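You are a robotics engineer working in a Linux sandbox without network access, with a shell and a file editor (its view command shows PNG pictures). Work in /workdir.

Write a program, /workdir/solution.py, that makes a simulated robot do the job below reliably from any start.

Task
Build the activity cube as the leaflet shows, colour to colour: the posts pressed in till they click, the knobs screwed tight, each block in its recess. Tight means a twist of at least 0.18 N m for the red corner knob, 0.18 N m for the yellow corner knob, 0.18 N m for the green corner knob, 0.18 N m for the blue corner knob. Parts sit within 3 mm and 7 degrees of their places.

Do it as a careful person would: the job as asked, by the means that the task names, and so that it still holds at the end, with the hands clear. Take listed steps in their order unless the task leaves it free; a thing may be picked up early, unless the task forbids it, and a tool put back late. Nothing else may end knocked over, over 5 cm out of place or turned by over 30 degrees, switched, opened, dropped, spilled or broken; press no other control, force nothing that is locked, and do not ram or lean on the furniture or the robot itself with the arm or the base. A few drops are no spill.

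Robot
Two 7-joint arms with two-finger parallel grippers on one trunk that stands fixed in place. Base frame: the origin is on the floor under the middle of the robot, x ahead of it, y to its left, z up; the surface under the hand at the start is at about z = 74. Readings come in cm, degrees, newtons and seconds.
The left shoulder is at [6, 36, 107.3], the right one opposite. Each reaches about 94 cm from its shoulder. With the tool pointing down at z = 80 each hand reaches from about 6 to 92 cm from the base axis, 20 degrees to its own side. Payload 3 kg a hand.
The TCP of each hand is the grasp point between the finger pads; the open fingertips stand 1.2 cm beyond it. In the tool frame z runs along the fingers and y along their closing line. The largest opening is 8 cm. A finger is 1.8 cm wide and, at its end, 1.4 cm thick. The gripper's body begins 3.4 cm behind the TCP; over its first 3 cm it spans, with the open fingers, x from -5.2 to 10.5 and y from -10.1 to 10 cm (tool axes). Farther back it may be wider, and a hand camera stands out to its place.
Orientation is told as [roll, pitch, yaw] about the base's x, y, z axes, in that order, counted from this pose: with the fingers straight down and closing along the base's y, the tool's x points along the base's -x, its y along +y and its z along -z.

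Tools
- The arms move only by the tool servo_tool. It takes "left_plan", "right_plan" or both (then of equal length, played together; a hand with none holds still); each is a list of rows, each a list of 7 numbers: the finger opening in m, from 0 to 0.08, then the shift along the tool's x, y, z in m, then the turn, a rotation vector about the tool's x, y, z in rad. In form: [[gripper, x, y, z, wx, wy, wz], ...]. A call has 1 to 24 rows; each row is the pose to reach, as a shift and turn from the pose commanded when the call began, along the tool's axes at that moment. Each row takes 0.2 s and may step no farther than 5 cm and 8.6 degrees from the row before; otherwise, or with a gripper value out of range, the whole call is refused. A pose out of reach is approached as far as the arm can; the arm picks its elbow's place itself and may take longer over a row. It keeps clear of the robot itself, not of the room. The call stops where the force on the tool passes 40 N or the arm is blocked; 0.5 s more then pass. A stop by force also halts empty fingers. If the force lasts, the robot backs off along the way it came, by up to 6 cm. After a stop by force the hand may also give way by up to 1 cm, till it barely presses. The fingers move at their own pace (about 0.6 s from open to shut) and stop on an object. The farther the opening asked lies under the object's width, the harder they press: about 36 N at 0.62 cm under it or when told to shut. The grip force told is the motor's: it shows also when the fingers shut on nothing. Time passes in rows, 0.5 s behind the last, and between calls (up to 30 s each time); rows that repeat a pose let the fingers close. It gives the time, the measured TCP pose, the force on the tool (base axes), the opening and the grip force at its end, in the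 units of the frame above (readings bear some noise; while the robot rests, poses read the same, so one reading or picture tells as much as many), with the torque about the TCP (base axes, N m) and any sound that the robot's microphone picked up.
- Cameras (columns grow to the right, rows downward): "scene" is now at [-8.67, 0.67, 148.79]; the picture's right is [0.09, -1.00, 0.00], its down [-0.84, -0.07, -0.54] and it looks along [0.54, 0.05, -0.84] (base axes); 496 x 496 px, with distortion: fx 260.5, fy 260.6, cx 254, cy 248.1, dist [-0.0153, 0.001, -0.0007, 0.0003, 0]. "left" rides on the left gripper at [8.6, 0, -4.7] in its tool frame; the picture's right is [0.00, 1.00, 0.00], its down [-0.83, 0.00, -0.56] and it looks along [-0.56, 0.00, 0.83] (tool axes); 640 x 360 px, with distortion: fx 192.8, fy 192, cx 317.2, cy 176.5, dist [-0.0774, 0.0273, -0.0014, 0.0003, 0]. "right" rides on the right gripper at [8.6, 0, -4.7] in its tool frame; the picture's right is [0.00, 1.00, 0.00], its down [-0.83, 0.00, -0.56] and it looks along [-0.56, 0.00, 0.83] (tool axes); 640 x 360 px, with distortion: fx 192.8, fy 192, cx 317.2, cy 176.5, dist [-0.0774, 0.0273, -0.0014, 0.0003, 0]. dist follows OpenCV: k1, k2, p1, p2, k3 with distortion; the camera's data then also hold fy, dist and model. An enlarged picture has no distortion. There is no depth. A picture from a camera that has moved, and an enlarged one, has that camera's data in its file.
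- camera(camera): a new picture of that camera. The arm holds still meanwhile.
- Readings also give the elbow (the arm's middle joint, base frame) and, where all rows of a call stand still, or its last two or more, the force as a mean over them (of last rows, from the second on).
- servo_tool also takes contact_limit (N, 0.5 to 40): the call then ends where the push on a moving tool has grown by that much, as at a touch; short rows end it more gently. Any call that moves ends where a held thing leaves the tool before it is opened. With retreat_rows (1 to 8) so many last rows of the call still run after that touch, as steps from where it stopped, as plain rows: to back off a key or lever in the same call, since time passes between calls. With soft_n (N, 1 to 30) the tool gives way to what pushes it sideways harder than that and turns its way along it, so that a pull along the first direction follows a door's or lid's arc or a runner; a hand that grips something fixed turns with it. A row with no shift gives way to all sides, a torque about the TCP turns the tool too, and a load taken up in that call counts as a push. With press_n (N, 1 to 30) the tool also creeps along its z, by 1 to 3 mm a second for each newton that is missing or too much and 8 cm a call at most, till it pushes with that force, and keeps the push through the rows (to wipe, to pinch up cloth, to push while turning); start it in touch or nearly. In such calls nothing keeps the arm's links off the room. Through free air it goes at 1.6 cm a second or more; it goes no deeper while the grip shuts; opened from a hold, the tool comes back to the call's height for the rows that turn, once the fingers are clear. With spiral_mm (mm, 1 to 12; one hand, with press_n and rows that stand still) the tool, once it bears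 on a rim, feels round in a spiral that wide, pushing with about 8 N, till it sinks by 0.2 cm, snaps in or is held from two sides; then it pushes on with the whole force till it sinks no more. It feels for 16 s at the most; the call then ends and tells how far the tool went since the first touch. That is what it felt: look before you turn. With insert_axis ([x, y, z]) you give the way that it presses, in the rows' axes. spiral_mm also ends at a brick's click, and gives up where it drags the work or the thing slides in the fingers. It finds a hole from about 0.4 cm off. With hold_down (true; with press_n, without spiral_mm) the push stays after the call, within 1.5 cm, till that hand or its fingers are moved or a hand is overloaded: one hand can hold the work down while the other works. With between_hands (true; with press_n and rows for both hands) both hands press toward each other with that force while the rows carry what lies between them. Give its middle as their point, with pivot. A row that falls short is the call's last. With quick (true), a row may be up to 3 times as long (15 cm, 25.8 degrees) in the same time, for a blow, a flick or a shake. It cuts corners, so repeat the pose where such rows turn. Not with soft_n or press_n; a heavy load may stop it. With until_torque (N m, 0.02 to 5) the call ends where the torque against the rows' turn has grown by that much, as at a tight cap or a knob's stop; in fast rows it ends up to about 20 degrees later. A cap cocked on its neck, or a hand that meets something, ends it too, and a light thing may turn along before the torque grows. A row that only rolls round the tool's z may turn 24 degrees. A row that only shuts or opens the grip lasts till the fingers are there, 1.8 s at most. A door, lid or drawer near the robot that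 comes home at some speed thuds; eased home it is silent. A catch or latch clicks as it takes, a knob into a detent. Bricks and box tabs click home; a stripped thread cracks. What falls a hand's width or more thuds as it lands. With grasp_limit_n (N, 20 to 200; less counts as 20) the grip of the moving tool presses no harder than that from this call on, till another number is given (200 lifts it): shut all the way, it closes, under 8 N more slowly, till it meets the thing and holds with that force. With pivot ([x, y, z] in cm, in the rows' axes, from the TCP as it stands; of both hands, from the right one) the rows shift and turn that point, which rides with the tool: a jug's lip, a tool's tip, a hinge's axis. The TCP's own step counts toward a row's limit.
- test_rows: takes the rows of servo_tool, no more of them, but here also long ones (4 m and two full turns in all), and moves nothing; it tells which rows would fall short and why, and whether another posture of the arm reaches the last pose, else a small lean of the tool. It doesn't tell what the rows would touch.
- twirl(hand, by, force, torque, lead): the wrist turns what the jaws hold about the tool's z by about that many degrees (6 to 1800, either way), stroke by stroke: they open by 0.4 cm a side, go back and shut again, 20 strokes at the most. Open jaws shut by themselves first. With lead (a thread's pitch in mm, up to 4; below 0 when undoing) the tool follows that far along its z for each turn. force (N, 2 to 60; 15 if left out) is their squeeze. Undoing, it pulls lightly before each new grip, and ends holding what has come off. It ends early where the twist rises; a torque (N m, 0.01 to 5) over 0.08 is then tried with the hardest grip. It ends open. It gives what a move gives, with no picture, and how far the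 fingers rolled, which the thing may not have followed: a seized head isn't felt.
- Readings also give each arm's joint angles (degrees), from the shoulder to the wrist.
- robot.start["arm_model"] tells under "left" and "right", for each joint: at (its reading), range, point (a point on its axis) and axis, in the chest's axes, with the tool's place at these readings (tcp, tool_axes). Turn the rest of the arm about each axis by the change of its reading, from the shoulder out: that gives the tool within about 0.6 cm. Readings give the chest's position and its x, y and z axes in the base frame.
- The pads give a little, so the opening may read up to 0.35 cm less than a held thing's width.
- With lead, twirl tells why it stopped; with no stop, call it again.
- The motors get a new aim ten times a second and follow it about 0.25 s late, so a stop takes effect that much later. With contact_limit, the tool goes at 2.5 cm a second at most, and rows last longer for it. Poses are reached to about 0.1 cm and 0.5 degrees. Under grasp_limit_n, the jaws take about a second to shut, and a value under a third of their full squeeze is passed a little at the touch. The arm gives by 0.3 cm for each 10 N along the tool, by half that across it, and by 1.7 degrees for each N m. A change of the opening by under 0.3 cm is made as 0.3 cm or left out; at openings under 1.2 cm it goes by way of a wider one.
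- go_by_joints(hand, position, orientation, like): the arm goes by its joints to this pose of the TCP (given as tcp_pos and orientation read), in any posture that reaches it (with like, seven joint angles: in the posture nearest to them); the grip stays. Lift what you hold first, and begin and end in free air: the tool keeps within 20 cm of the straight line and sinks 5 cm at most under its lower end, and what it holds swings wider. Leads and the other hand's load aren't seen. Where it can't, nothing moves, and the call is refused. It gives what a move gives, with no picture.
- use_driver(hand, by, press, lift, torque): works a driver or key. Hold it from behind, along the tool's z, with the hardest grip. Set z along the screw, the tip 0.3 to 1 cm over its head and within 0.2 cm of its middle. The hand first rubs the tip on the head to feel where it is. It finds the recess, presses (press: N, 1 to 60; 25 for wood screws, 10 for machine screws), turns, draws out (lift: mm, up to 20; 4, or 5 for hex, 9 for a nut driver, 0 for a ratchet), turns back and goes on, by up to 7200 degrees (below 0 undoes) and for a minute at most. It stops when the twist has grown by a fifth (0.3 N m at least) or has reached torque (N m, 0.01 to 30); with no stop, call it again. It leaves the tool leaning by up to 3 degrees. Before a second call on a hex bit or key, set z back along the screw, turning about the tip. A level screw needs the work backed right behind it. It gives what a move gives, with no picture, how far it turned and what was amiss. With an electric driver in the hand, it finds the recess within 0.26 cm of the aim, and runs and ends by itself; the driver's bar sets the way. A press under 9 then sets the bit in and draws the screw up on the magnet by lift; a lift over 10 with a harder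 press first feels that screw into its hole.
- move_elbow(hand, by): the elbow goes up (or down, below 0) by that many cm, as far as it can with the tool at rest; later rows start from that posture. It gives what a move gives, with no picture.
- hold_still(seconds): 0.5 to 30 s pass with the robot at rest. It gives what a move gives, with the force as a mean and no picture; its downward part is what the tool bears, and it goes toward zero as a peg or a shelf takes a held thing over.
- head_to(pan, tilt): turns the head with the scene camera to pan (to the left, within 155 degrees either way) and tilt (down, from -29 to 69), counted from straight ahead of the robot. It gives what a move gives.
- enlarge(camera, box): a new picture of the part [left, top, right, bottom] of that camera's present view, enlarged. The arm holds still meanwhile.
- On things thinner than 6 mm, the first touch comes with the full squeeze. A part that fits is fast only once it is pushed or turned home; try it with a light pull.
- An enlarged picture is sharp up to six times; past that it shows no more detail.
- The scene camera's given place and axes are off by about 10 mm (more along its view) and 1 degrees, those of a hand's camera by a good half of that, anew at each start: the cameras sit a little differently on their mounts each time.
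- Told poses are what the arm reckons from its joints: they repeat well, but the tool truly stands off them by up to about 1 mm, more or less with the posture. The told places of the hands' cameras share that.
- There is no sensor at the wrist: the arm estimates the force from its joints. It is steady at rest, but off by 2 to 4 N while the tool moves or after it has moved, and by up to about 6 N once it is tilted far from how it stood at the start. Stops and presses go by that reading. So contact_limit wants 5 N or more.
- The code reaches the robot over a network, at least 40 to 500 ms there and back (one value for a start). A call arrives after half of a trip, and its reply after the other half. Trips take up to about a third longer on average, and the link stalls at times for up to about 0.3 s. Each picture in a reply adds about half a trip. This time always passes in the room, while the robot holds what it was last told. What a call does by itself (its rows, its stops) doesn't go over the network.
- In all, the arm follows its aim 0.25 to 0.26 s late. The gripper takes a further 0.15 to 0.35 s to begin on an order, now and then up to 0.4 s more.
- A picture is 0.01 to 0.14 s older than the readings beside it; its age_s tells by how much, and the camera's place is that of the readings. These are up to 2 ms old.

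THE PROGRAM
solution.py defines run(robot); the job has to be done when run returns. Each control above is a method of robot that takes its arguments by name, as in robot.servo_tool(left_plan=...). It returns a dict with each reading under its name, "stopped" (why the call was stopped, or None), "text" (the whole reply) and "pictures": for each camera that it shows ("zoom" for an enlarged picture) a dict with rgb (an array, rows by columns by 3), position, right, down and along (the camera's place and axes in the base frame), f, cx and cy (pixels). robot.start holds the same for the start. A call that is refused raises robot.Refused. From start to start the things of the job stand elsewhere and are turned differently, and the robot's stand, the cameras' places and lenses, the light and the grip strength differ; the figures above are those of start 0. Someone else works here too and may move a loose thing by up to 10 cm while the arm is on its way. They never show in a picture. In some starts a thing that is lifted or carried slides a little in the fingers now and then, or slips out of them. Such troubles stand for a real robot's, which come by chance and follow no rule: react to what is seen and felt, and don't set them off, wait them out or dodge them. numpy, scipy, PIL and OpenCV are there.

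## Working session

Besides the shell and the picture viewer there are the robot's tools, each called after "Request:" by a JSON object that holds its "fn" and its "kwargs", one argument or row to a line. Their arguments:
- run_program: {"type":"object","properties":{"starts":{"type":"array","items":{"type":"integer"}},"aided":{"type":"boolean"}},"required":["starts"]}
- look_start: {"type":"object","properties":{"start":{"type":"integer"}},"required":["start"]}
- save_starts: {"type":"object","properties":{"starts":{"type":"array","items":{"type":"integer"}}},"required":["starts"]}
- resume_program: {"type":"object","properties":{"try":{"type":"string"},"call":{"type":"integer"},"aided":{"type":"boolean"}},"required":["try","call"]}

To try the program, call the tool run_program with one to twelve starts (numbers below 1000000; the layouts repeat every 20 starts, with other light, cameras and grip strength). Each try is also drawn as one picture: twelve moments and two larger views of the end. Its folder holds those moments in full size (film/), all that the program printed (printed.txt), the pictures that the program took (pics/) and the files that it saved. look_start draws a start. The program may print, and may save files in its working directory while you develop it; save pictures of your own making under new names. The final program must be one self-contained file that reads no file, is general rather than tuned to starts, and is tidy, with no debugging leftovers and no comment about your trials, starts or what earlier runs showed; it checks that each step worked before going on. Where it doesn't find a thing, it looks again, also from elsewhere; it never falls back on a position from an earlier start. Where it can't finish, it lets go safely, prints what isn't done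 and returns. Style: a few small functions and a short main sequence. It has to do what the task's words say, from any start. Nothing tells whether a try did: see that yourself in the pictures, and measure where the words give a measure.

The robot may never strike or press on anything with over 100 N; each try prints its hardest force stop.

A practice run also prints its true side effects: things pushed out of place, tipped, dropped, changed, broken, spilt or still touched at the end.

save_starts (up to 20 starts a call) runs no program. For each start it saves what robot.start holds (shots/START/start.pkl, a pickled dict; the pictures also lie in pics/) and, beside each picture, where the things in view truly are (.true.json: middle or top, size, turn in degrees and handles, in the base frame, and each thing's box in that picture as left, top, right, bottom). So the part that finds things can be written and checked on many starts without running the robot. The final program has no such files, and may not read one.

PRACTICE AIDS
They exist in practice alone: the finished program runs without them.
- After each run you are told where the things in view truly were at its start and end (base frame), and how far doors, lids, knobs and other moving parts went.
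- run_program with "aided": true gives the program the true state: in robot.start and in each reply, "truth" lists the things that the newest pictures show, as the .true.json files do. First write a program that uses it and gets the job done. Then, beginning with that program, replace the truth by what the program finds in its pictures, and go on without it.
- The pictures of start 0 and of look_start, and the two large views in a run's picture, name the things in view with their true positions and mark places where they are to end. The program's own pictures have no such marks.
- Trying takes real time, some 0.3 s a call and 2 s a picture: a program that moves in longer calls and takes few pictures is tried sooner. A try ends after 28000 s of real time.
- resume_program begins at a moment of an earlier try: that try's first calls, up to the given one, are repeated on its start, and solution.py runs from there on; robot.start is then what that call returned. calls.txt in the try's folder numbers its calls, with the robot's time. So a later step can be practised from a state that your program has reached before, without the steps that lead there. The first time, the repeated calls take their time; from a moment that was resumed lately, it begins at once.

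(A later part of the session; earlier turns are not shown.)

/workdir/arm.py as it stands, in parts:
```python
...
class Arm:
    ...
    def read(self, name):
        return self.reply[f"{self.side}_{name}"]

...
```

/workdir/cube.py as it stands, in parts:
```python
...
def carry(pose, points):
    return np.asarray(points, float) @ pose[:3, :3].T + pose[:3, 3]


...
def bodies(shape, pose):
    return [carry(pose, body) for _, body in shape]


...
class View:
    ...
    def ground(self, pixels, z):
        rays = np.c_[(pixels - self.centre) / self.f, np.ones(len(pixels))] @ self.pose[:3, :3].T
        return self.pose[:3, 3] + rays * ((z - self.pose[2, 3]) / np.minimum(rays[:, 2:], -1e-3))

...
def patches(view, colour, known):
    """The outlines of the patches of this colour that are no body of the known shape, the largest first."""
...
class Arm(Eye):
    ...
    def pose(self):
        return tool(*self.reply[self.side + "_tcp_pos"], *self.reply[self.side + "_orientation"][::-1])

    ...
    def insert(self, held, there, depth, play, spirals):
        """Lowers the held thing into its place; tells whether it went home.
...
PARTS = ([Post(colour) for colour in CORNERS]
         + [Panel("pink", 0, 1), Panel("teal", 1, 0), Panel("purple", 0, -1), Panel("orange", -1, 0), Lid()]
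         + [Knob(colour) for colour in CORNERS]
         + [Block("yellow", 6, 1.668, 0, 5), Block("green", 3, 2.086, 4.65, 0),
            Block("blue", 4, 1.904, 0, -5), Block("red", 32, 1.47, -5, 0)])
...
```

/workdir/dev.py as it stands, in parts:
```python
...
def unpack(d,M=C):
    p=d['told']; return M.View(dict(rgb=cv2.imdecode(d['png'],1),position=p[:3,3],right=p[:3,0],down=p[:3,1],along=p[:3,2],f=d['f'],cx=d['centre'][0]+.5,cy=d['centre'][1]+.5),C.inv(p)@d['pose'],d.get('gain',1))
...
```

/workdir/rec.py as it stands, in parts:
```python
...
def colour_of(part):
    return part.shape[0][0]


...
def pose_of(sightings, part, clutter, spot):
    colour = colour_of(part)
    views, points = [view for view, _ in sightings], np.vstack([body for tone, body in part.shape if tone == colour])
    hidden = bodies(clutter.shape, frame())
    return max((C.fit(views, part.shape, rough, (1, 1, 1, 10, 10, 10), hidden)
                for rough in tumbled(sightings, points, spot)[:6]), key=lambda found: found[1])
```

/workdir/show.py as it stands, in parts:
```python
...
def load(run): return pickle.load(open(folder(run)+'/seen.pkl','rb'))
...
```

```bash
cd /workdir && cat rec.py drop2.py dev.py && ls runs | tail -30
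```

```text
"""recovery under development; to be merged into cube.py"""
from cube import *
import cube as C

HIGH = 103.0
GRIPPER = np.vstack([box(np.linspace(-3.2, 3.2, 5), np.linspace(-10.1, 10.1, 15), (-3.4, -6.5, -9.5)),
                     box(np.linspace(-5.2, 10.5, 11), range(-4, 5, 2), (-3.4, -6.5, -9.5)),
                     prism(16, [(-z, 6) for z in range(12, 28, 2)])])


class Clutter:
    """What else stands on the table: the cube, the leaflet behind it and the parts that still wait."""

    def __init__(self, bench, others):
        self.shape = moved(bench.built, bench.cube)
        for part in others:
            pose = C.likeliest([bench.head] * 2, part.waiting, part.period, TRAY, bench.in_the_open)
            self.shape += [] if pose is None else moved(part.shape, pose)
        leaflet = [box((14.5 + k, 35 - k), (-25, 21), (0, 3 * k + 3)) + (*bench.home, TABLE) for k in range(10)]
        self.heights = np.full((800, 800), TABLE, np.float32)
        for body in sorted(leaflet + bodies(self.shape, frame()), key=lambda body: body[:, 2].max()):
            cv2.fillConvexPoly(self.heights, cv2.convexHull(self.cells(body)), float(body[:, 2].max()))
        self.widened = cv2.dilate(self.heights, np.ones((7, 7))).clip(TRAY)
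        self.heights = cv2.dilate(self.heights, np.ones((3, 3)))

    @staticmethod
    def cells(points):
        return np.int32(4 * (points[:, :2] + (50, 100))).clip(0, 799)

    def room(self, hand, opening):
        """How high the gripper's body stands over all that in this pose; below 0 if it or a finger is in the way."""
        inner = opening / 2
        fingers = carry(hand, box((-.9, 0, .9), np.outer((-1, 1), (inner, inner + .7, inner + 1.4)).ravel(), (1.2, 0, -1.2, -2.4)))
        body = carry(hand, GRIPPER)
        if (fingers[:, 2] < self.heights[(*self.cells(fingers).T[::-1],)] + 0.3).any():
            return -1
        return (body[:, 2] - self.widened[(*self.cells(body).T[::-1],)]).min()


def colour_of(part):
    return part.shape[0][0]


def glimpses(bench, part, clutter):
    """Places on the table where something of the part's colour lies."""
    found = []
    for side in (1, -1):
        view = bench.head.look([(None, box((26, 84), (0, 52 * side), (TABLE, TABLE + 10)))], frame(), 4)
        for patch in patches(view, colour_of(part), clutter.shape):
            ground = view.ground(patch, TRAY + 3)
            if bench.on_table(ground.mean(0)):
                found.append((cv2.contourArea(np.float32(ground[:, :2])), ground.mean(0)))
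    return [spot for area, spot in sorted(found, key=lambda f: -f[0])[:3] if area > 1]


def examine(bench, arm, part, clutter, spot):
    """Looks at the spot from three sides; returns the views, and the part's pose and the share of its outline."""
    sightings, colour, arm.opening = [], colour_of(part), 8.0
    for turn in (120, 0, -120):
        hand = tool(*spot[:2], CLEAR + 3, arm.easy_yaw + turn) @ frame(3)
        with suppress(Setback):
            arm.travel(frame(min(0, bench.home[0] + 9 - hand[0, 3])) @ hand, CLEAR + 3)
            view = arm.look([(None, box(*[(-4, 4)] * 3))], frame(*spot), 5 - 4 * part.loose)
            sightings += [(view, patch) for patch in patches(view, colour, clutter.shape)
                          if norm(view.ground(patch, spot[2]).mean(0) - spot) < 7][:1]
    require(len(sightings) > 1, "it is not to be seen")
    return sightings


def pose_of(sightings, part, clutter, spot):
    colour = colour_of(part)
    views, points = [view for view, _ in sightings], np.vstack([body for tone, body in part.shape if tone == colour])
    hidden = bodies(clutter.shape, frame())
    return max((C.fit(views, part.shape, rough, (1, 1, 1, 10, 10, 10), hidden)
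                for rough in tumbled(sightings, points, spot)[:6]), key=lambda found: found[1])
"""data for the finder: drop parts, look at them"""
import sys,pickle; sys.path.insert(0,'/workdir')
import numpy as np, cube as C, dev, rec
from cube import *
def truth(b,p):
    colour,kind=p.name.split()
    r=b.right.robot.enlarge(camera='scene',box=[130,130,430,430])
    t=[t for t in r['truth'] if colour in t['name'] and kind in t['name']]
    return t[0] if t else None
def drop(b,p,rng,far=False):
    arm,*s=C.locate(b,p); source,held=C.pick(b,arm,p,s)
    arm.rise(arm.pose[2,3]+(14 if far else rng.uniform(5,12)))
    d=np.zeros(2)
    if far: d=(b.cube[:2,3]-source[:2,3])*rng.uniform(.2,.7)
    d=d+rng.normal(0,.35,2)
    arm.go(frame(*d)@arm.pose@frame(pitch=rng.normal(0,2),roll=rng.normal(0,1.5)))
    foot=np.r_[(arm.pose@held)[:2,3],TRAY]
    arm.grip(p.width+.6); arm.park()
    return arm,source,foot
def main(robot):
    b=Bench(robot); b.built=BASE
    persist(b,b.calibrate,b.right); persist(b,b.calibrate,b.left)
    rng=np.random.default_rng(int(abs(robot.start['right_tcp_pos'][0]*1000+robot.start['left_tcp_pos'][1]*77)))
    out=[]
    try:
      for p in (PARTS[1+rng.integers(3)],PARTS[4+rng.integers(4)],PARTS[13+rng.integers(4)],PARTS[10+rng.integers(3)]):
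        try:
            arm,source,foot=drop(b,p,rng,rng.random()<.3 and not p.loose)
            t=truth(b,p); print(p.name,t and (t['centre'],t['yaw'],t['tilt'],t['foot_top_z']))
            others=[q for q in PARTS if q is not p and q.shape[0][0]==p.shape[0][0] and not isinstance(q,Lid)]+([q for q in PARTS[4:8] if q is not p] if not p.loose else [])
            cl=rec.Clutter(b,others); spots=rec.glimpses(b,p,cl)
            e=dict(part=p.name,truth=t,shape=cl.shape,spots=spots,foot=foot,source=source,home=b.home,cube=b.cube); out.append(e)
            if spots:
                s=rec.examine(b,arm,p,cl,spots[0]); e['views']=[dev.pack(v) for v,_ in s]
                pose,share=rec.pose_of(s,p,cl,spots[0]); e['pose']=pose
                print('  spot',spots[0].round(1),len(spots),len(s),'foot',pose[:3,3].round(1),'axis',pose[:3,2].round(2),round(share,2))
        except Setback as x: print(p.name,x); [a.grip(8) for a in b.arms]
    finally: pickle.dump(out,open('fallen.pkl','wb'))
def run(robot): dev.run(robot,main)
"""logging wrapper"""
import sys,pickle,time,os,cv2,numpy as np
sys.path.insert(0,'/workdir')
import cube as C
np.set_printoptions(suppress=True,precision=2,linewidth=200)
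LOG=[];SEEN=[];T=[0]
def log(*a): LOG.append('%4d '%T[0]+' '.join(str(x) for x in a))
def wrap(owner,name,after):
    f=getattr(owner,name)
    def g(*a,**k):
        r=f(*a,**k); after(r,sys._getframe(1),*a,**k); return r
    setattr(owner,name,g)
_call=C.Arm.call
def call(self,name,**k):
    try: return _call(self,name,**k)
    finally:
        r=self.reply; T[0]=r['time_s']
        extra=[l for l in r['text'].split('\n') if not l.startswith(('time_s','left','right','chest','head','stop'))]
        opt={a:b for a,b in k.items() if 'plan' not in a and a!='hand'}
        st=(r['stopped'] or '').replace('the force on the tool changed by as much as was asked','TOUCH').replace('; the commanded pose is now the measured one','')
        if 'TOUCH' in st: st=st[:st.index('TOUCH')+5]
        line=(self.side[0],name[:5],opt or '',r[self.side+'_tcp_pos'],r[self.side+'_orientation'],'F',r[self.side+'_contact_force'],'w',self.width,st[:200],extra or '')
        log('!' if (st and 'TOUCH' not in st) or extra else ('.' if opt else ' '),*line)
C.Arm.call=call
def after_fit(r,fr,view,shape,guess,slack=None,hidden=(),reach=None):
    who=fr.f_code.co_name
    while who in('seek','<genexpr>'): fr=fr.f_back; who=fr.f_code.co_name
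    if who in('calibrate',): return
    log('  fit',who,len(SEEN),C.step_of(r[0])[[0,1,2,5]] if who!='in_hand' else '','d',C.step_of(C.inv(guess)@r[0]),round(r[1],2))
    SEEN.append(dict(who=who,view=pack(view),shape=shape,guess=guess,pose=r[0],hidden=list(hidden),slack=slack,share=r[1],part=PART[0]))
_vinit=C.View.__init__
def vinit(s,p,fix,gain=1): _vinit(s,p,fix,gain); s.raw,s.gain=np.uint8(p['rgb']),gain
C.View.__init__=vinit
def pack(v):
    if not hasattr(v,'packed'): v.packed=dict(png=cv2.imencode('.jpg',v.raw,[cv2.IMWRITE_JPEG_QUALITY,97,cv2.IMWRITE_JPEG_SAMPLING_FACTOR,cv2.IMWRITE_JPEG_SAMPLING_FACTOR_444])[1],told=v.told,pose=v.pose,f=v.f,centre=v.centre,gain=v.gain)
    return v.packed
def unpack(d,M=C):
    p=d['told']; return M.View(dict(rgb=cv2.imdecode(d['png'],1),position=p[:3,3],right=p[:3,0],down=p[:3,1],along=p[:3,2],f=d['f'],cx=d['centre'][0]+.5,cy=d['centre'][1]+.5),C.inv(p)@d['pose'],d.get('gain',1))
PART=['']
N=[0];STATES=[];MARK=False
def freeze(b):
    r=b.left.robot
    for o in (b.left,b.right,b.head): o.robot=None
    keep=[a.reply for a in b.arms]
    for a in b.arms: a.reply={k:v for k,v in a.reply.items() if k!='pictures'}
    try: return pickle.dumps(b)
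    finally:
        for o in (b.left,b.right,b.head): o.robot=r
        for a,k in zip(b.arms,keep): a.reply=k
class Counter:
    def __init__(s,r): s._r=r
    def __getattr__(s,n):
        v=getattr(s._r,n)
        if n in('start','Refused') or not callable(v): return v
        def g(*a,**k): N[0]+=1; return v(*a,**k)
        return g
def resumed(folder,index):
    """main that goes on from a saved state"""
    st=pickle.load(open(folder+'/states.pkl','rb'))[index]
    def main(robot):
        b=pickle.loads(st['bench'])
        for o in (b.left,b.right,b.head): o.robot=robot
        N[0]=st['call']
        names=[p.name for p in C.PARTS]
        b.calibrate=b.draw_near=lambda a: None
        C.build(b,C.PARTS[names.index(st['part']):])
    return main
def hook():
    wrap(C,'fit',after_fit)
    wrap(C,'astray',lambda r,fr,b,a,p,s: log('=  astray' if r else '   sits',p.name,C.step_of(C.inv(b.cube@s)@max(SEEN[-2:],key=lambda e:e['share'])['pose']),round(max(e['share'] for e in SEEN[-2:]),2)))
    wrap(C,'in_hand',lambda r,fr,a,p,h,d: log('=  held',p.name,C.step_of(r@C.inv(h)),d))
    wrap(C,'lift_between',lambda r,fr,s: log('   lift',round(r,2)))
    wrap(C,'likeliest',lambda r,fr,c,*a: log('   likeliest',type(c[0]).__name__,None if r is None else C.step_of(r)[[0,1,5]]))
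    wrap(C.Arm,'calibrate',lambda r,fr,s,*a: log('=  calib',s.side,C.step_of(s.fix),C.step_of(r),s.gain))
    wrap(C.Arm,'insert',lambda r,fr,a,h,t,*_: log('=  insert',PART[0],r,C.step_of(C.inv(t)@a.pose@h)))
    f=C.install
    def install(b,p):
        PART[0]=p.name; b.right.play([np.zeros(6)]) if MARK else None; log('= ',p.name,'call',N[0])
        STATES.append(dict(call=N[0],part=p.name,bench=freeze(b))); return f(b,p)
    C.install=install
    C.print=lambda *a: (log('!!',*a),print('%d'%T[0],PART[0],*a))
def run(robot,main=None):
    hook(); t=time.process_time()
    try: (main or C.run)(Counter(robot))
    finally:
        print('cpu',round(time.process_time()-t))
        open('log.txt','w').write('\n'.join(LOG)+'\n'); pickle.dump(SEEN,open('seen.pkl','wb')); pickle.dump(STATES,open('states.pkl','wb'))
032_start50
032_start51
032_start52
032_start53
032_start54
032_start55
032_start56
032_start57
032_start58
032_start59
033_start51
033_start55
033_start60
033_start61
033_start62
033_start63
033_start64
033_start65
033_start66
033_start67
033_start68
033_start69
034_start1
034_start10
034_start12
034_start2
034_start3
034_start4
034_start6
034_start7
```

```bash
cd /workdir && python - <<'E'
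import re
s=open('dev.py').read()
s=s.replace("""    if who in('calibrate',): return
""","""    if who in('calibrate',) or isinstance(view,list): return
""")
open('dev.py','w').write(s)
E
for s in 1 3 4; do echo == $s; cut -c1-220 runs/034_start$s/printed.txt | grep -v truth | head -8; grep -n -B2 -A14 'likeliest' runs/034_start$s/log.txt | tail -42 | cut -c1-200; done; ls runs/034_start1
```

```text
== 1
yellow post ([65.7, -26.8, 76.9], -17.0, 101, [74.3, 79.4])
yellow post it is not to be seen
purple panel ([48.5, -11.2, 79.8], -81.0, 6, [75.1, 84.6])
cpu 15
Traceback (most recent call last):
142- 201 . r go_by {'position': [42, -45, 105], 'orientation': [0, 0, 0], 'like': [-14, -30, 0, 152, 0, 58, -14]} [42.01, -45.01, 104.97] [0.1, 0.0, 0.0] F [1.4, -0.1, 0.1] w 8.01  
143: 201   fit likeliest 74 [ 44.92 -19.98  74.4    0.68] d [-0.08  0.02  0.    0.    0.    0.68] 0.54
144: 201   fit likeliest 75 [ 44.88 -20.27  74.4    0.59] d [-0.12  0.33  0.    0.    0.    0.59] 0.53
145: 201    likeliest Head [ 44.92 -19.98   0.68]
146- 207   r servo  [37.91, -19.99, 91.93] [0.2, 0.2, 91.0] F [-1.5, -0.5, 1.0] w 2.21  
147- 208   r servo  [37.91, -20.11, 89.96] [-0.3, 0.0, 90.4] F [0.8, 0.3, 2.2] w 2.21  
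148- 208   fit locate 76 [ 44.34 -20.98  74.4    0.01] d [ 0.22  0.4   0.    0.    0.   -0.66] 0.84
149- 210   r servo  [44.36, -21.08, 90.01] [0.4, 0.1, 89.8] F [-1.7, -1.0, 2.3] w 2.21  
150- 212   r servo  [44.4, -20.85, 84.84] [-0.4, 0.1, 90.4] F [0.6, 0.5, 0.4] w 2.21  
151- 212   fit reach_for 77 [ 44.35 -20.98  74.4    0.17] d [0.01 0.   0.   0.   0.   0.16] 1.0
152- 212    lift -0.01
153- 214   r servo  [44.34, -20.97, 84.37] [0.2, -0.4, 89.9] F [-0.9, -1.4, 0.7] w 2.21  
154- 216 . r servo {'contact_limit': 10} [44.36, -21.02, 81.91] [0.1, 0.1, 90.4] F [-0.6, -0.7, 1.4] w 2.21  
155- 219   r servo  [44.36, -21.02, 81.92] [0.1, 0.1, 90.4] F [-0.6, -0.5, 1.2] w 0.6  
156- 221   r servo  [44.26, -21.05, 95.94] [0.1, 0.0, 90.4] F [-0.2, 1.9, -0.5] w 0.6  
157- 223   r servo  [49.13, -9.51, 95.89] [-1.6, 4.3, 90.4] F [0.0, 1.4, 1.9] w 0.6  
158- 225 ! r servo  [49.13, -9.53, 95.89] [-1.6, 4.4, 90.4] F [0.0, 1.5, 2.3] w 1.2  ['heard: thud']
159- 226   r servo  [49.11, -9.53, 100.0] [-1.6, 4.3, 90.4] F [-0.8, -1.1, 1.5] w 1.2  
160- 230   r servo  [41.88, -45.05, 105.06] [-0.1, 0.2, -0.4] F [-0.2, -0.1, 2.0] w 1.2  
161- 231 . r go_by {'position': [42, -45, 105], 'orientation': [0, 0, 0], 'like': [-14, -30, 0, 152, 0, 58, -14]} [42.03, -44.99, 104.99] [-0.1, 0.2, -0.3] F [0.3, 0.6, 0.5] w 1.2  
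162: 231   fit likeliest 78 [ 50.93 -21.27  74.4    1.59] d [ 0.4  -0.63  0.    0.    0.    7.59] 0.17
163: 231   fit likeliest 79 [ 50.93 -21.3   74.4    1.6 ] d [ 0.15 -0.5   0.    0.    0.    4.6 ] 0.19
164: 231   fit likeliest 80 [ 50.89 -20.15  74.4    1.42] d [ 0.77 -0.03  0.    0.    0.   25.42] 0.19
165: 231   fit likeliest 81 [ 52.39 -30.76  74.4   88.73] d [0.03 0.01 0.   0.   0.   1.73] 0.01
166: 231   fit likeliest 82 [ 53.5  -32.52  74.4   38.46] d [0.08 0.29 0.   0.   0.   2.46] 0.09
167: 231   fit likeliest 83 [ 54.37 -30.9   74.4   88.64] d [0.1  0.04 0.   0.   0.   1.64] 0.08
168: 231    likeliest Head [ 50.93 -21.3    1.6 ]
169: 231   fit likeliest 84 [ 62.7  -19.6   74.4    0.53] d [-0.1   0.    0.    0.    0.    0.53] 0.46
170: 231   fit likeliest 85 [ 62.7  -20.04  74.4    0.51] d [-0.32  0.13  0.    0.    0.    6.51] 0.48
171: 231   fit likeliest 86 [ 65.17 -20.55  74.4    0.68] d [ 0.56 -0.21  0.    0.    0.   -5.32] 0.27
172: 231    likeliest Head [ 62.7  -20.04   0.51]
173: 231   fit likeliest 87 [ 56.98 -20.09  74.4    4.42] d [-0.02 -0.09  0.    0.    0.    4.42] 0.36
174: 231   fit likeliest 88 [ 56.98 -20.09  74.4    4.47] d [-0.02 -0.09  0.    0.    0.    4.47] 0.36
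175: 231   fit likeliest 89 [ 56.77 -20.16  74.4    0.72] d [-0.04  0.03  0.    0.    0.    3.72] 0.36
176: 231   fit likeliest 90 [ 56.7  -13.69  74.4    0.65] d [  0.25   0.45   0.     0.     0.   -17.35] 0.22
177: 231   fit likeliest 91 [ 56.74 -20.18  74.4    0.46] d [-0.65  0.09  0.    0.    0.   -5.54] 0.4
178: 231    likeliest Head [ 56.74 -20.18   0.46]
179- 247   r servo  [42.04, -44.97, 104.99] [-0.2, -0.1, 50.5] F [1.1, 1.9, 3.1] w 8.01  
180- 251   r servo  [53.67, -11.6, 93.09] [-0.2, -0.3, 169.9] F [0.5, 1.0, 1.6] w 8.01  
181- 256   r servo  [48.73, -13.3, 92.99] [-0.2, -0.1, 49.9] F [-1.6, 0.5, 2.2] w 8.01  
182- 261   r servo  [49.61, -8.28, 93.03] [0.0, 0.0, -69.9] F [0.4, -1.0, 0.5] w 8.01  
183- 261   fit pose_of 92 [ 48.54 -11.67  84.    -1.11] d [ 0.18 -0.04 -0.77 -2.35 -0.23 -0.74] 0.98
== 3
red post ([67.8, -28.5, 75.5], 42.0, 90, [74.4, 76.6])
red post it is not to be seen
pink panel the place is out of reach
blue block ([54.0, 34.0, 76.3], -156.0, 90, [74.4, 78.2])
cpu 8
Traceback (most recent call last):
74- 131   l servo  [42.0, 44.99, 104.99] [0.2, -0.1, 0.0] F [-1.0, -0.2, 0.3] w 8.0  
75- 132   r servo  [57.02, 26.1, 94.4] [0.0, -0.2, 48.0] F [0.2, -1.6, 0.0] w 7.95  
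76- 133   l servo  [42.0, 45.0, 104.99] [-0.3, -0.1, 0.0] F [-0.9, -0.8, -0.3] w 8.0  
77- 134 . l go_by {'position': [42, 45, 105], 'orientation': [0, 0, 0], 'like': [14, -30, 0, 152, 0, 58, 14]} [42.0, 45.0, 104.99] [0.1, -0.1, 0.0] F [0.2, 0.4, 0.5] w 8.0  
78- 135   r servo  [56.93, 25.96, 96.24] [0.0, -0.3, 48.0] F [-0.6, -0.9, 0.4] w 7.95  
79- 137   l servo  [42.0, 44.99, 104.99] [0.2, -0.1, 0.0] F [1.5, 0.6, -0.5] w 8.0  
80- 138   r servo  [56.92, 25.94, 96.29] [0.0, -0.3, 48.0] F [-0.6, -2.0, -0.7] w 7.95  
81- 139   l servo  [42.0, 45.0, 104.99] [-0.3, -0.1, 0.0] F [0.5, 0.2, 0.2] w 8.0  
82- 140 . l go_by {'position': [42, 45, 105], 'orientation': [0, 0, 0], 'like': [14, -30, 0, 152, 0, 58, 14]} [42.0, 45.0, 104.99] [0.2, -0.1, 0.0] F [-0.3, 0.7, -0.6] w 8.0  
--
84- 146   r servo  [41.98, -45.03, 104.89] [0.0, -0.2, 0.0] F [-0.3, -1.7, -1.4] w 7.95  
85- 148 . r go_by {'position': [42, -45, 105], 'orientation': [0, 0, 0], 'like': [-14, -30, 0, 152, 0, 58, -14]} [42.01, -44.99, 105.01] [0.1, -0.1, 0.0] F [0.8, -1.6, 1.3] w 7.95  
86: 148   fit likeliest 14 [50.9  39.41 74.4  -0.55] d [ 0.1   0.01  0.    0.    0.   -0.55] 1.0
87: 148    likeliest Head [50.9  39.41 -0.55]
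88- 152   l servo  [50.91, 39.32, 91.97] [-0.3, 0.1, -90.5] F [-0.8, -0.6, 0.7] w 4.29  
89- 153   l servo  [50.85, 39.48, 86.05] [0.2, -0.4, -90.3] F [0.7, 0.7, -0.3] w 4.29  
90- 153   fit locate 15 [ 51.08  38.97  74.4  -90.14] d [ 0.04 -0.02  0.    0.    0.    0.41] 1.0
91- 155   l servo  [51.12, 38.91, 86.09] [0.3, 0.1, -90.3] F [0.6, 0.0, 0.4] w 4.29  
92- 156   l servo  [51.05, 38.98, 79.93] [-0.3, 0.1, -90.3] F [-1.0, 0.9, 0.2] w 4.29  
93- 156   fit reach_for 16 [ 51.09  38.96  74.4  -90.21] d [ 0.01  0.01  0.    0.    0.   -0.07] 1.0
94- 156    lift 0.03
95- 158   l servo  [51.11, 39.01, 79.51] [-0.3, 0.1, -90.3] F [0.8, -0.3, 0.7] w 4.29  
96- 159   l servo  [51.12, 38.88, 79.5] [-0.2, 0.1, -90.3] F [0.5, 2.0, 0.8] w 4.29  
97- 160   l servo  [51.11, 39.0, 79.51] [-0.3, 0.1, -90.3] F [0.4, 0.8, 0.9] w 4.29  
98- 161   l servo  [51.1, 39.0, 79.51] [-0.3, 0.1, -90.3] F [0.4, 0.7, 0.9] w 4.29  
99- 164 . l servo {'contact_limit': 10} [51.03, 38.9, 76.97] [0.2, 0.1, -89.9] F [-0.6, 0.4, -0.1] w 4.29  
100- 166   l servo  [51.03, 38.87, 76.99] [0.2, -0.3, -90.0] F [0.9, -0.3, -0.2] w 2.61  
101- 168   l servo  [51.0, 38.9, 88.99] [0.2, -0.3, -90.0] F [0.2, 0.4, 0.4] w 2.61  
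--
105- 176   l servo  [42.08, 44.94, 105.02] [-0.2, 0.3, -0.2] F [-0.4, 0.2, -0.3] w 3.31  
106- 176 . l go_by {'position': [42, 45, 105], 'orientation': [0, 0, 0], 'like': [14, -30, 0, 152, 0, 58, 14]} [42.0, 45.02, 105.03] [-0.2, 0.3, -0.2] F [-0.5, 0.4, -0.1] w 3.31  
107: 176   fit likeliest 17 [ 64.8  -32.22  74.4    0.1 ] d [ 0.6  -0.22  0.    0.    0.    0.1 ] 0.97
108: 176    likeliest Head [ 64.8  -32.22   0.1 ]
109: 176   fit likeliest 18 [ 66.06 -32.86  74.4    1.33] d [-0.13 -0.08  0.    0.    0.    8.83] 0.33
110: 176   fit likeliest 19 [ 58.35 -37.94  74.4  -30.53] d [-0.07  0.04  0.    0.    0.   -8.03] 0.72
111: 176   fit likeliest 20 [ 73.  -35.6  74.4 -15. ] d [ 0.  0.  0.  0.  0. -0.] 0.0
112: 176   fit likeliest 21 [ 54.86  35.31  74.4  -21.96] d [-0.18  0.    0.    0.    0.   15.54] 0.53
113: 176    likeliest Head [ 58.35 -37.94 -30.53]
114- 183   l servo  [52.33, 31.24, 92.97] [0.0, -0.4, 70.4] F [0.0, 0.7, -0.6] w 7.97  
115- 187   l servo  [51.34, 36.27, 92.97] [-0.1, -0.2, -50.1] F [-0.5, 0.8, 0.3] w 7.97  
116- 192   l servo  [56.17, 34.5, 93.05] [-0.1, -0.1, -170.2] F [0.9, 0.7, 0.2] w 7.97  
117- 192   fit pose_of 22 [53.56 35.43 76.29 48.02] d [-0.01 -0.03  0.02 -0.97  0.59 -0.59] 0.94
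== 4
red post it slipped out of the fingers
teal panel ([63.5, -23.3, 79.7], -90.0, 48, [76.6, 82.7])
teal panel it is not to be seen
yellow block ([43.6, 7.9, 75.4], 98.0, 90, [73.3, 77.6])
cpu 9
Traceback (most recent call last):
92: 137   fit likeliest 23 [ 59.68 -24.61  74.4    0.5 ] d [-0.32 -0.03  0.    0.    0.    3.5 ] 0.54
93: 137    likeliest Head [ 59.68 -24.61   0.5 ]
94- 148   r servo  [57.21, 25.24, 98.1] [-0.1, -0.1, 99.5] F [0.2, 0.1, 0.7] w 8.02  
95- 149   r servo  [57.15, 25.35, 98.05] [-0.1, -0.1, 100.0] F [-0.4, -0.2, 1.4] w 8.02  
96- 150   r servo  [57.14, 25.34, 98.03] [-0.1, -0.1, 99.9] F [-0.7, 0.0, 1.1] w 8.02  
97- 151   r servo  [57.03, 25.43, 98.01] [-0.1, -0.1, 99.5] F [0.0, -0.2, -0.2] w 8.02  
98- 153   l servo  [42.02, 45.01, 105.03] [-0.1, -0.1, 0.2] F [0.9, -0.1, 1.7] w 8.02  
99- 154   r servo  [57.08, 25.39, 97.97] [-0.1, -0.1, 99.5] F [0.2, -0.2, -0.2] w 8.02  
100- 155   l servo  [42.03, 44.99, 104.94] [-0.1, -0.1, -0.3] F [0.8, -0.1, 1.9] w 8.02  
101- 156 . l go_by {'position': [42, 45, 105], 'orientation': [0, 0, 0], 'like': [14, -30, 0, 152, 0, 58, 14]} [42.03, 44.99, 105.04] [-0.1, -0.1, -0.3] F [0.8, 0.1, 1.6] w 8.02  
102- 158   r servo  [56.96, 25.18, 100.01] [-0.5, -0.3, 99.0] F [-0.1, -0.1, 1.0] w 8.02  
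103- 163   r servo  [42.4, -44.83, 105.4] [-0.1, 0.4, 0.2] F [-1.0, 0.1, 1.8] w 8.02  
104- 164 . r go_by {'position': [42, -45, 105], 'orientation': [0, 0, 0], 'like': [-14, -30, 0, 152, 0, 58, -14]} [41.99, -45.03, 104.99] [-0.2, -0.1, 0.2] F [-0.7, 1.0, 2.2] w 8.02  
105: 164   fit likeliest 24 [46.61 18.7  74.4  -3.9 ] d [ 0.01 -0.1   0.    0.    0.   -3.9 ] 1.0
106: 164    likeliest Head [46.61 18.7  -3.9 ]
107- 168   l servo  [46.67, 18.82, 91.98] [-0.3, 0.2, -63.5] F [0.7, 0.1, 0.4] w 4.48  
108- 170   l servo  [46.69, 18.66, 85.91] [0.2, 0.0, -64.0] F [0.8, 0.3, 0.9] w 4.48  
109- 170   fit locate 25 [ 46.9   18.61  74.4  -63.71] d [-0.15 -0.06  0.    0.    0.    0.19] 1.0
110- 171   l servo  [46.88, 18.61, 85.92] [0.2, 0.0, -64.0] F [0.3, 0.2, 0.3] w 4.48  
111- 173   l servo  [46.84, 18.61, 80.02] [-0.2, -0.2, -63.5] F [-0.6, 0.4, 0.7] w 4.48  
112- 173   fit reach_for 26 [ 46.89  18.62  74.4  -63.77] d [-0.02  0.    0.    0.    0.   -0.06] 1.0
113- 173    lift -0.05
114- 174   l servo  [46.85, 18.59, 79.51] [0.0, 0.2, -63.4] F [0.3, 0.0, 1.6] w 4.48  
115- 176   l servo  [46.97, 18.6, 79.52] [0.0, 0.2, -63.5] F [0.5, 0.0, 1.0] w 4.48  
116- 177   l servo  [46.88, 18.59, 79.51] [0.0, 0.2, -63.5] F [1.0, 0.1, 1.4] w 4.48  
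117- 179 . l servo {'contact_limit': 10} [46.87, 18.62, 76.92] [-0.1, 0.2, -64.0] F [1.0, 1.5, 1.5] w 4.48  
118- 182   l servo  [46.86, 18.62, 76.92] [-0.1, 0.2, -64.0] F [0.9, 1.5, 1.5] w 2.81  
119- 183   l servo  [46.81, 18.63, 85.49] [0.0, 0.1, -64.0] F [0.1, 0.4, -0.6] w 2.81  
120- 185   l servo  [46.94, 18.44, 85.46] [-1.2, -2.4, -64.0] F [0.3, 0.5, 0.3] w 2.81  
--
123- 191   l servo  [42.01, 44.98, 105.07] [0.3, 0.2, 0.0] F [1.7, -0.8, 0.2] w 3.53  
124- 192 . l go_by {'position': [42, 45, 105], 'orientation': [0, 0, 0], 'like': [14, -30, 0, 152, 0, 58, 14]} [42.04, 44.94, 104.99] [0.3, 0.2, 0.0] F [1.8, -0.6, 0.4] w 3.53  
125: 192   fit likeliest 27 [ 66.62 -35.33  74.4   -0.22] d [ 0.42 -0.13  0.    0.    0.   -0.22] 0.86
126: 192    likeliest Head [ 66.62 -35.33  -0.22]
127: 192   fit likeliest 28 [ 47.65 -41.09  74.4    0.89] d [0.05 0.11 0.   0.   0.   0.89] 1.0
128: 192   fit likeliest 29 [ 68.1  -35.84  74.4   -9.06] d [-0.08 -0.08  0.    0.    0.   13.44] 0.46
129: 192   fit likeliest 30 [42.58  8.28 74.4  -2.41] d [-0.02  0.28  0.    0.    0.   -2.41] 0.33
130: 192    likeliest Head [ 47.65 -41.09   0.89]
131- 198   l servo  [40.68, 4.95, 93.22] [-0.1, 0.2, 70.1] F [1.4, 0.6, 1.0] w 7.94  
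132- 202   l servo  [39.9, 10.13, 93.0] [-0.1, -0.1, -49.9] F [1.3, -0.1, 1.6] w 7.94  
133- 207   l servo  [44.7, 8.31, 92.99] [0.0, 0.2, -170.3] F [-0.1, 0.8, 1.6] w 7.94  
134- 207   fit pose_of 31 [ 45.01   8.2   75.44 -17.23] d [ 0.01  0.03  0.   -0.04  1.14 -0.37] 1.0
calls.txt
fallen.pkl
film
film.png
log.txt
pics
printed.txt
seen.pkl
solution.py
states.pkl
```

```bash
cd /workdir && cat > my/offl.py <<'E'
import sys,pickle,glob,time; sys.path.insert(0,'/workdir')
import numpy as np, cube as C, dev, rec
from cube import *
for f in sorted(glob.glob('runs/034_*/fallen.pkl')):
    for e in pickle.load(open(f,'rb')):
        t=e['truth']; print(f,e['part'],t and (t['centre'],t['yaw'],t['tilt'],t['foot_top_z']),[s.round(1) for s in e['spots']],'views' in e)
        if 'views' not in e: continue
        p=[q for q in PARTS if q.name==e['part']][0]
        class Cl: shape=e['shape']
        views=[dev.unpack(v) for v in e['views']]; spot=e['spots'][0]
        s=[(v,[q for q in patches(v,rec.colour_of(p),Cl.shape) if norm(v.ground(q,spot[2]).mean(0)-spot)<7][0]) for v in views]
        t0=time.time(); pose,share=rec.pose_of(s,p,Cl,spot)
        pts=np.vstack(bodies(p.shape,pose)); own=np.vstack([b for _,b in p.shape]); mid=carry(pose,(own.min(0)+own.max(0))/2)
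        print('    mid',mid.round(2),'tilt',np.degrees(np.arccos(pose[2,2])).round(1),'z',pts[:,2].min().round(2),pts[:,2].max().round(2),'share',round(share,2),len(views),round(time.time()-t0,1),'s')
E
python my/offl.py
```

```text
runs/034_start1/fallen.pkl yellow post ([65.7, -26.8, 76.9], -17.0, 101, [74.3, 79.4]) [array([ 59.7, -21.5,  77.4]), array([49.9, 21.4, 77.4]), array([ 43.1, -35.1,  77.4])] False
runs/034_start1/fallen.pkl purple panel ([48.5, -11.2, 79.8], -81.0, 6, [75.1, 84.6]) [array([ 50.6, -11. ,  77.4])] True
    mid [ 48.56 -11.26  79.82] tilt 174.5 z 75.06 84.58 share 0.97 2 0.6 s
runs/034_start10/fallen.pkl green post ([45.6, -26.4, 76.0], -180.0, 100, [73.6, 78.3]) [array([ 45. , -26.6,  77.4]), array([70.5, 20.2, 77.4])] True
    mid [ 45.61 -26.42  75.93] tilt 99.8 z 74.0 78.28 share 0.99 3 1.7 s
runs/034_start12/fallen.pkl red post ([47.8, -35.3, 80.4], -90.0, 0, [74.4, 86.5]) [array([ 49.7, -37. ,  77.4]), array([46. , 30.1, 77.4])] True
    mid [ 47.74 -35.26  78.05] tilt 179.7 z 72.0 84.1 share 0.62 3 1.7 s
runs/034_start2/fallen.pkl yellow post ([60.7, -24.7, 80.5], -90.0, 35, [74.9, 86.0]) [array([49.8, 27.3, 77.4]), array([ 63.8, -25.2,  77.4])] True
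    mid [49.71 27.35 70.93] tilt 163.8 z 64.98 77.08 share 0.32 3 1.9 s
runs/034_start3/fallen.pkl red post ([67.8, -28.5, 75.5], 42.0, 90, [74.4, 76.6]) [array([56.7, 36.7, 77.4]), array([ 65.9, -28.9,  77.4])] False
runs/034_start3/fallen.pkl blue block ([54.0, 34.0, 76.3], -156.0, 90, [74.4, 78.2]) [array([53.2, 34. , 77.4]), array([70.1, 36.6, 77.4])] True
    mid [54.16 34.06 76.27] tilt 90.6 z 74.37 78.18 share 0.95 3 0.9 s
runs/034_start4/fallen.pkl teal panel ([63.5, -23.3, 79.7], -90.0, 48, [76.6, 82.7]) [array([103.2,  75.4,  77.4])] False
runs/034_start4/fallen.pkl yellow block ([43.6, 7.9, 75.4], 98.0, 90, [73.3, 77.6]) [array([41.8,  7.8, 77.4]), array([52.6, 19.7, 77.4])] True
    mid [43.53  7.97 75.45] tilt 89.7 z 73.99 76.91 share 1.0 3 0.7 s
runs/034_start6/fallen.pkl yellow post ([57.0, -12.5, 75.1], -106.0, 90, [74.0, 76.2]) [array([ 56. , -12.8,  77.4]), array([53.6, 20.2, 77.4])] True
    mid [ 56.92 -12.59  75.14] tilt 90.0 z 74.03 76.26 share 0.9 3 1.6 s
runs/034_start7/fallen.pkl green post ([56.2, -42.7, 76.1], 166.0, 104, [73.4, 78.8]) [array([ 56.2, -41.2,  77.4]), array([69.4, 22.1, 77.4]), array([68.9, 23.6, 77.4])] True
    mid [ 56.19 -42.81  76.1 ] tilt 104.3 z 73.98 78.83 share 0.92 3 1.6 s
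```

```bash
cd /workdir && for d in runs/0{19,20,21,22,23,24,25,26,27,28,29,30,31,32,34}_*; do [ -f $d/log.txt ] && grep -B3 'left the tool\|!! .*slipped' $d/log.txt | grep -v fit | cut -c1-130 | awk -v d=$d '{l[NR]=$0} END{for(i=1;i<=NR;i++) if(l[i] ~ /!! .*slipped/) {print d; print "   " l[i-2]; print "   " l[i-1]}}'; done 2>/dev/null | head -90; for d in runs/033_*; do grep -n -B1 'left the tool' $d/calls.txt | cut -c1-200; done
```

```text
runs/020_start6
    475   r servo  [60.83, -24.88, 84.87] [-0.1, 0.3, 89.9] F [-0.3, 1.4, -0.5] w 0.59  
    476 ! r servo  [60.89, -24.93, 94.58] [-0.1, 0.3, 89.9] F [-1.0, 0.7, 2.1] w 0.0 stopped in row 4 (right hand): the held thing le
runs/025_start30
     97   r servo  [64.59, -31.76, 83.47] [0.0, 0.1, 0.2] F [-1.0, 0.6, -1.2] w 2.2  
    102   r servo  [64.45, -31.66, 99.15] [0.1, 0.1, 0.2] F [0.2, 0.4, -2.6] w 0.65  
runs/025_start34
    151   r servo  [48.53, -28.33, 83.48] [-0.3, 0.2, 0.2] F [0.0, -1.8, 1.6] w 2.2  
    152 ! r servo  [48.54, -28.33, 87.63] [-0.3, 0.2, 0.2] F [0.1, -1.7, -1.5] w 0.64 stopped in row 7 (right hand): the held thing l
runs/028_start42
    358   r servo  [45.09, -14.21, 81.88] [0.0, -0.1, 90.2] F [-2.2, -0.8, 0.6] w 0.61  
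    361 ! r servo  [45.09, -14.23, 97.52] [-0.1, -0.2, 90.2] F [-1.2, -0.5, -0.7] w 0.0 stopped in row 11 (right hand): the held thin
runs/028_start46
    264   r servo  [54.85, -35.25, 83.46] [0.3, 0.1, 0.0] F [1.3, 1.1, -1.0] w 2.21  
    266 ! r servo  [54.89, -35.21, 92.5] [0.2, -0.2, 0.0] F [3.0, 0.8, -1.7] w 0.0 stopped in row 7 (right hand): the held thing left
runs/028_start47
    393   r servo  [52.07, -21.32, 81.87] [0.0, -0.3, 90.0] F [-0.7, 0.6, 1.2] w 0.61  
    395 ! r servo  [51.99, -21.26, 91.94] [0.0, -0.3, 90.0] F [0.9, 0.5, 0.6] w 0.0 stopped in row 8 (right hand): the held thing lef
runs/028_start47
    419   r servo  [52.04, -21.35, 81.92] [0.0, -0.1, 90.1] F [1.6, -0.5, 1.3] w 0.61  
    421 ! r servo  [51.94, -21.38, 95.16] [-0.1, -0.2, 90.1] F [0.3, 0.1, 1.0] w 0.0 stopped in row 10 (right hand): the held thing l
runs/032_start51
   1771   l servo  [54.72, 28.06, 76.92] [0.1, 0.1, -86.7] F [-0.4, -2.5, 0.9] w 2.89  
   1774 ! l servo  [54.7, 28.07, 92.59] [0.2, 0.1, -86.7] F [-0.2, -3.2, 0.2] w 1.89 stopped in row 11 (left hand): the held thing le
```

```bash
cd /workdir && for s in 51 55 63 68; do echo == $s; cat runs/033_start$s/printed.txt | cut -c1-150 | head -8; done; head -5 runs/033_start68/calls.txt | cut -c1-250; python - <<'E'
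import cv2,pickle,sys,numpy as np
sys.path.insert(0,'/workdir')
ims=[]
for s in (6,7,10,2):
    e=[e for e in pickle.load(open(f'runs/034_start{s}/fallen.pkl','rb')) if 'views' in e][0]
    row=[cv2.imdecode(v['png'],1)[:,:,::-1] for v in e['views']]
    row=[cv2.resize(r,(512,288)) for r in row]+[np.zeros((288,512,3),np.uint8)]*3
    ims.append(np.hstack(row[:3]))
cv2.imwrite('my/a.png',np.vstack(ims))
E
```

```text
== 51
Setback: it slipped out of the fingers
== 55
Setback: it slipped out of the fingers
== 63
Setback: it slipped out of the fingers
== 68
Setback: it slipped out of the fingers
Setback: it is not to be seen
Setback: it is no longer where it was
Setback: it is no longer where it was
Setback: it is not to be seen
Stopped, as it is not to be seen. Not done: purple panel, orange panel, lid, blue knob, green knob, yellow knob, red knob, yellow block, green block, 
1 1.2 s head_to
2 1.4 s camera
3 4.0 s servo_tool
4 5.0 s go_by_joints
5 7.3 s servo_tool
```

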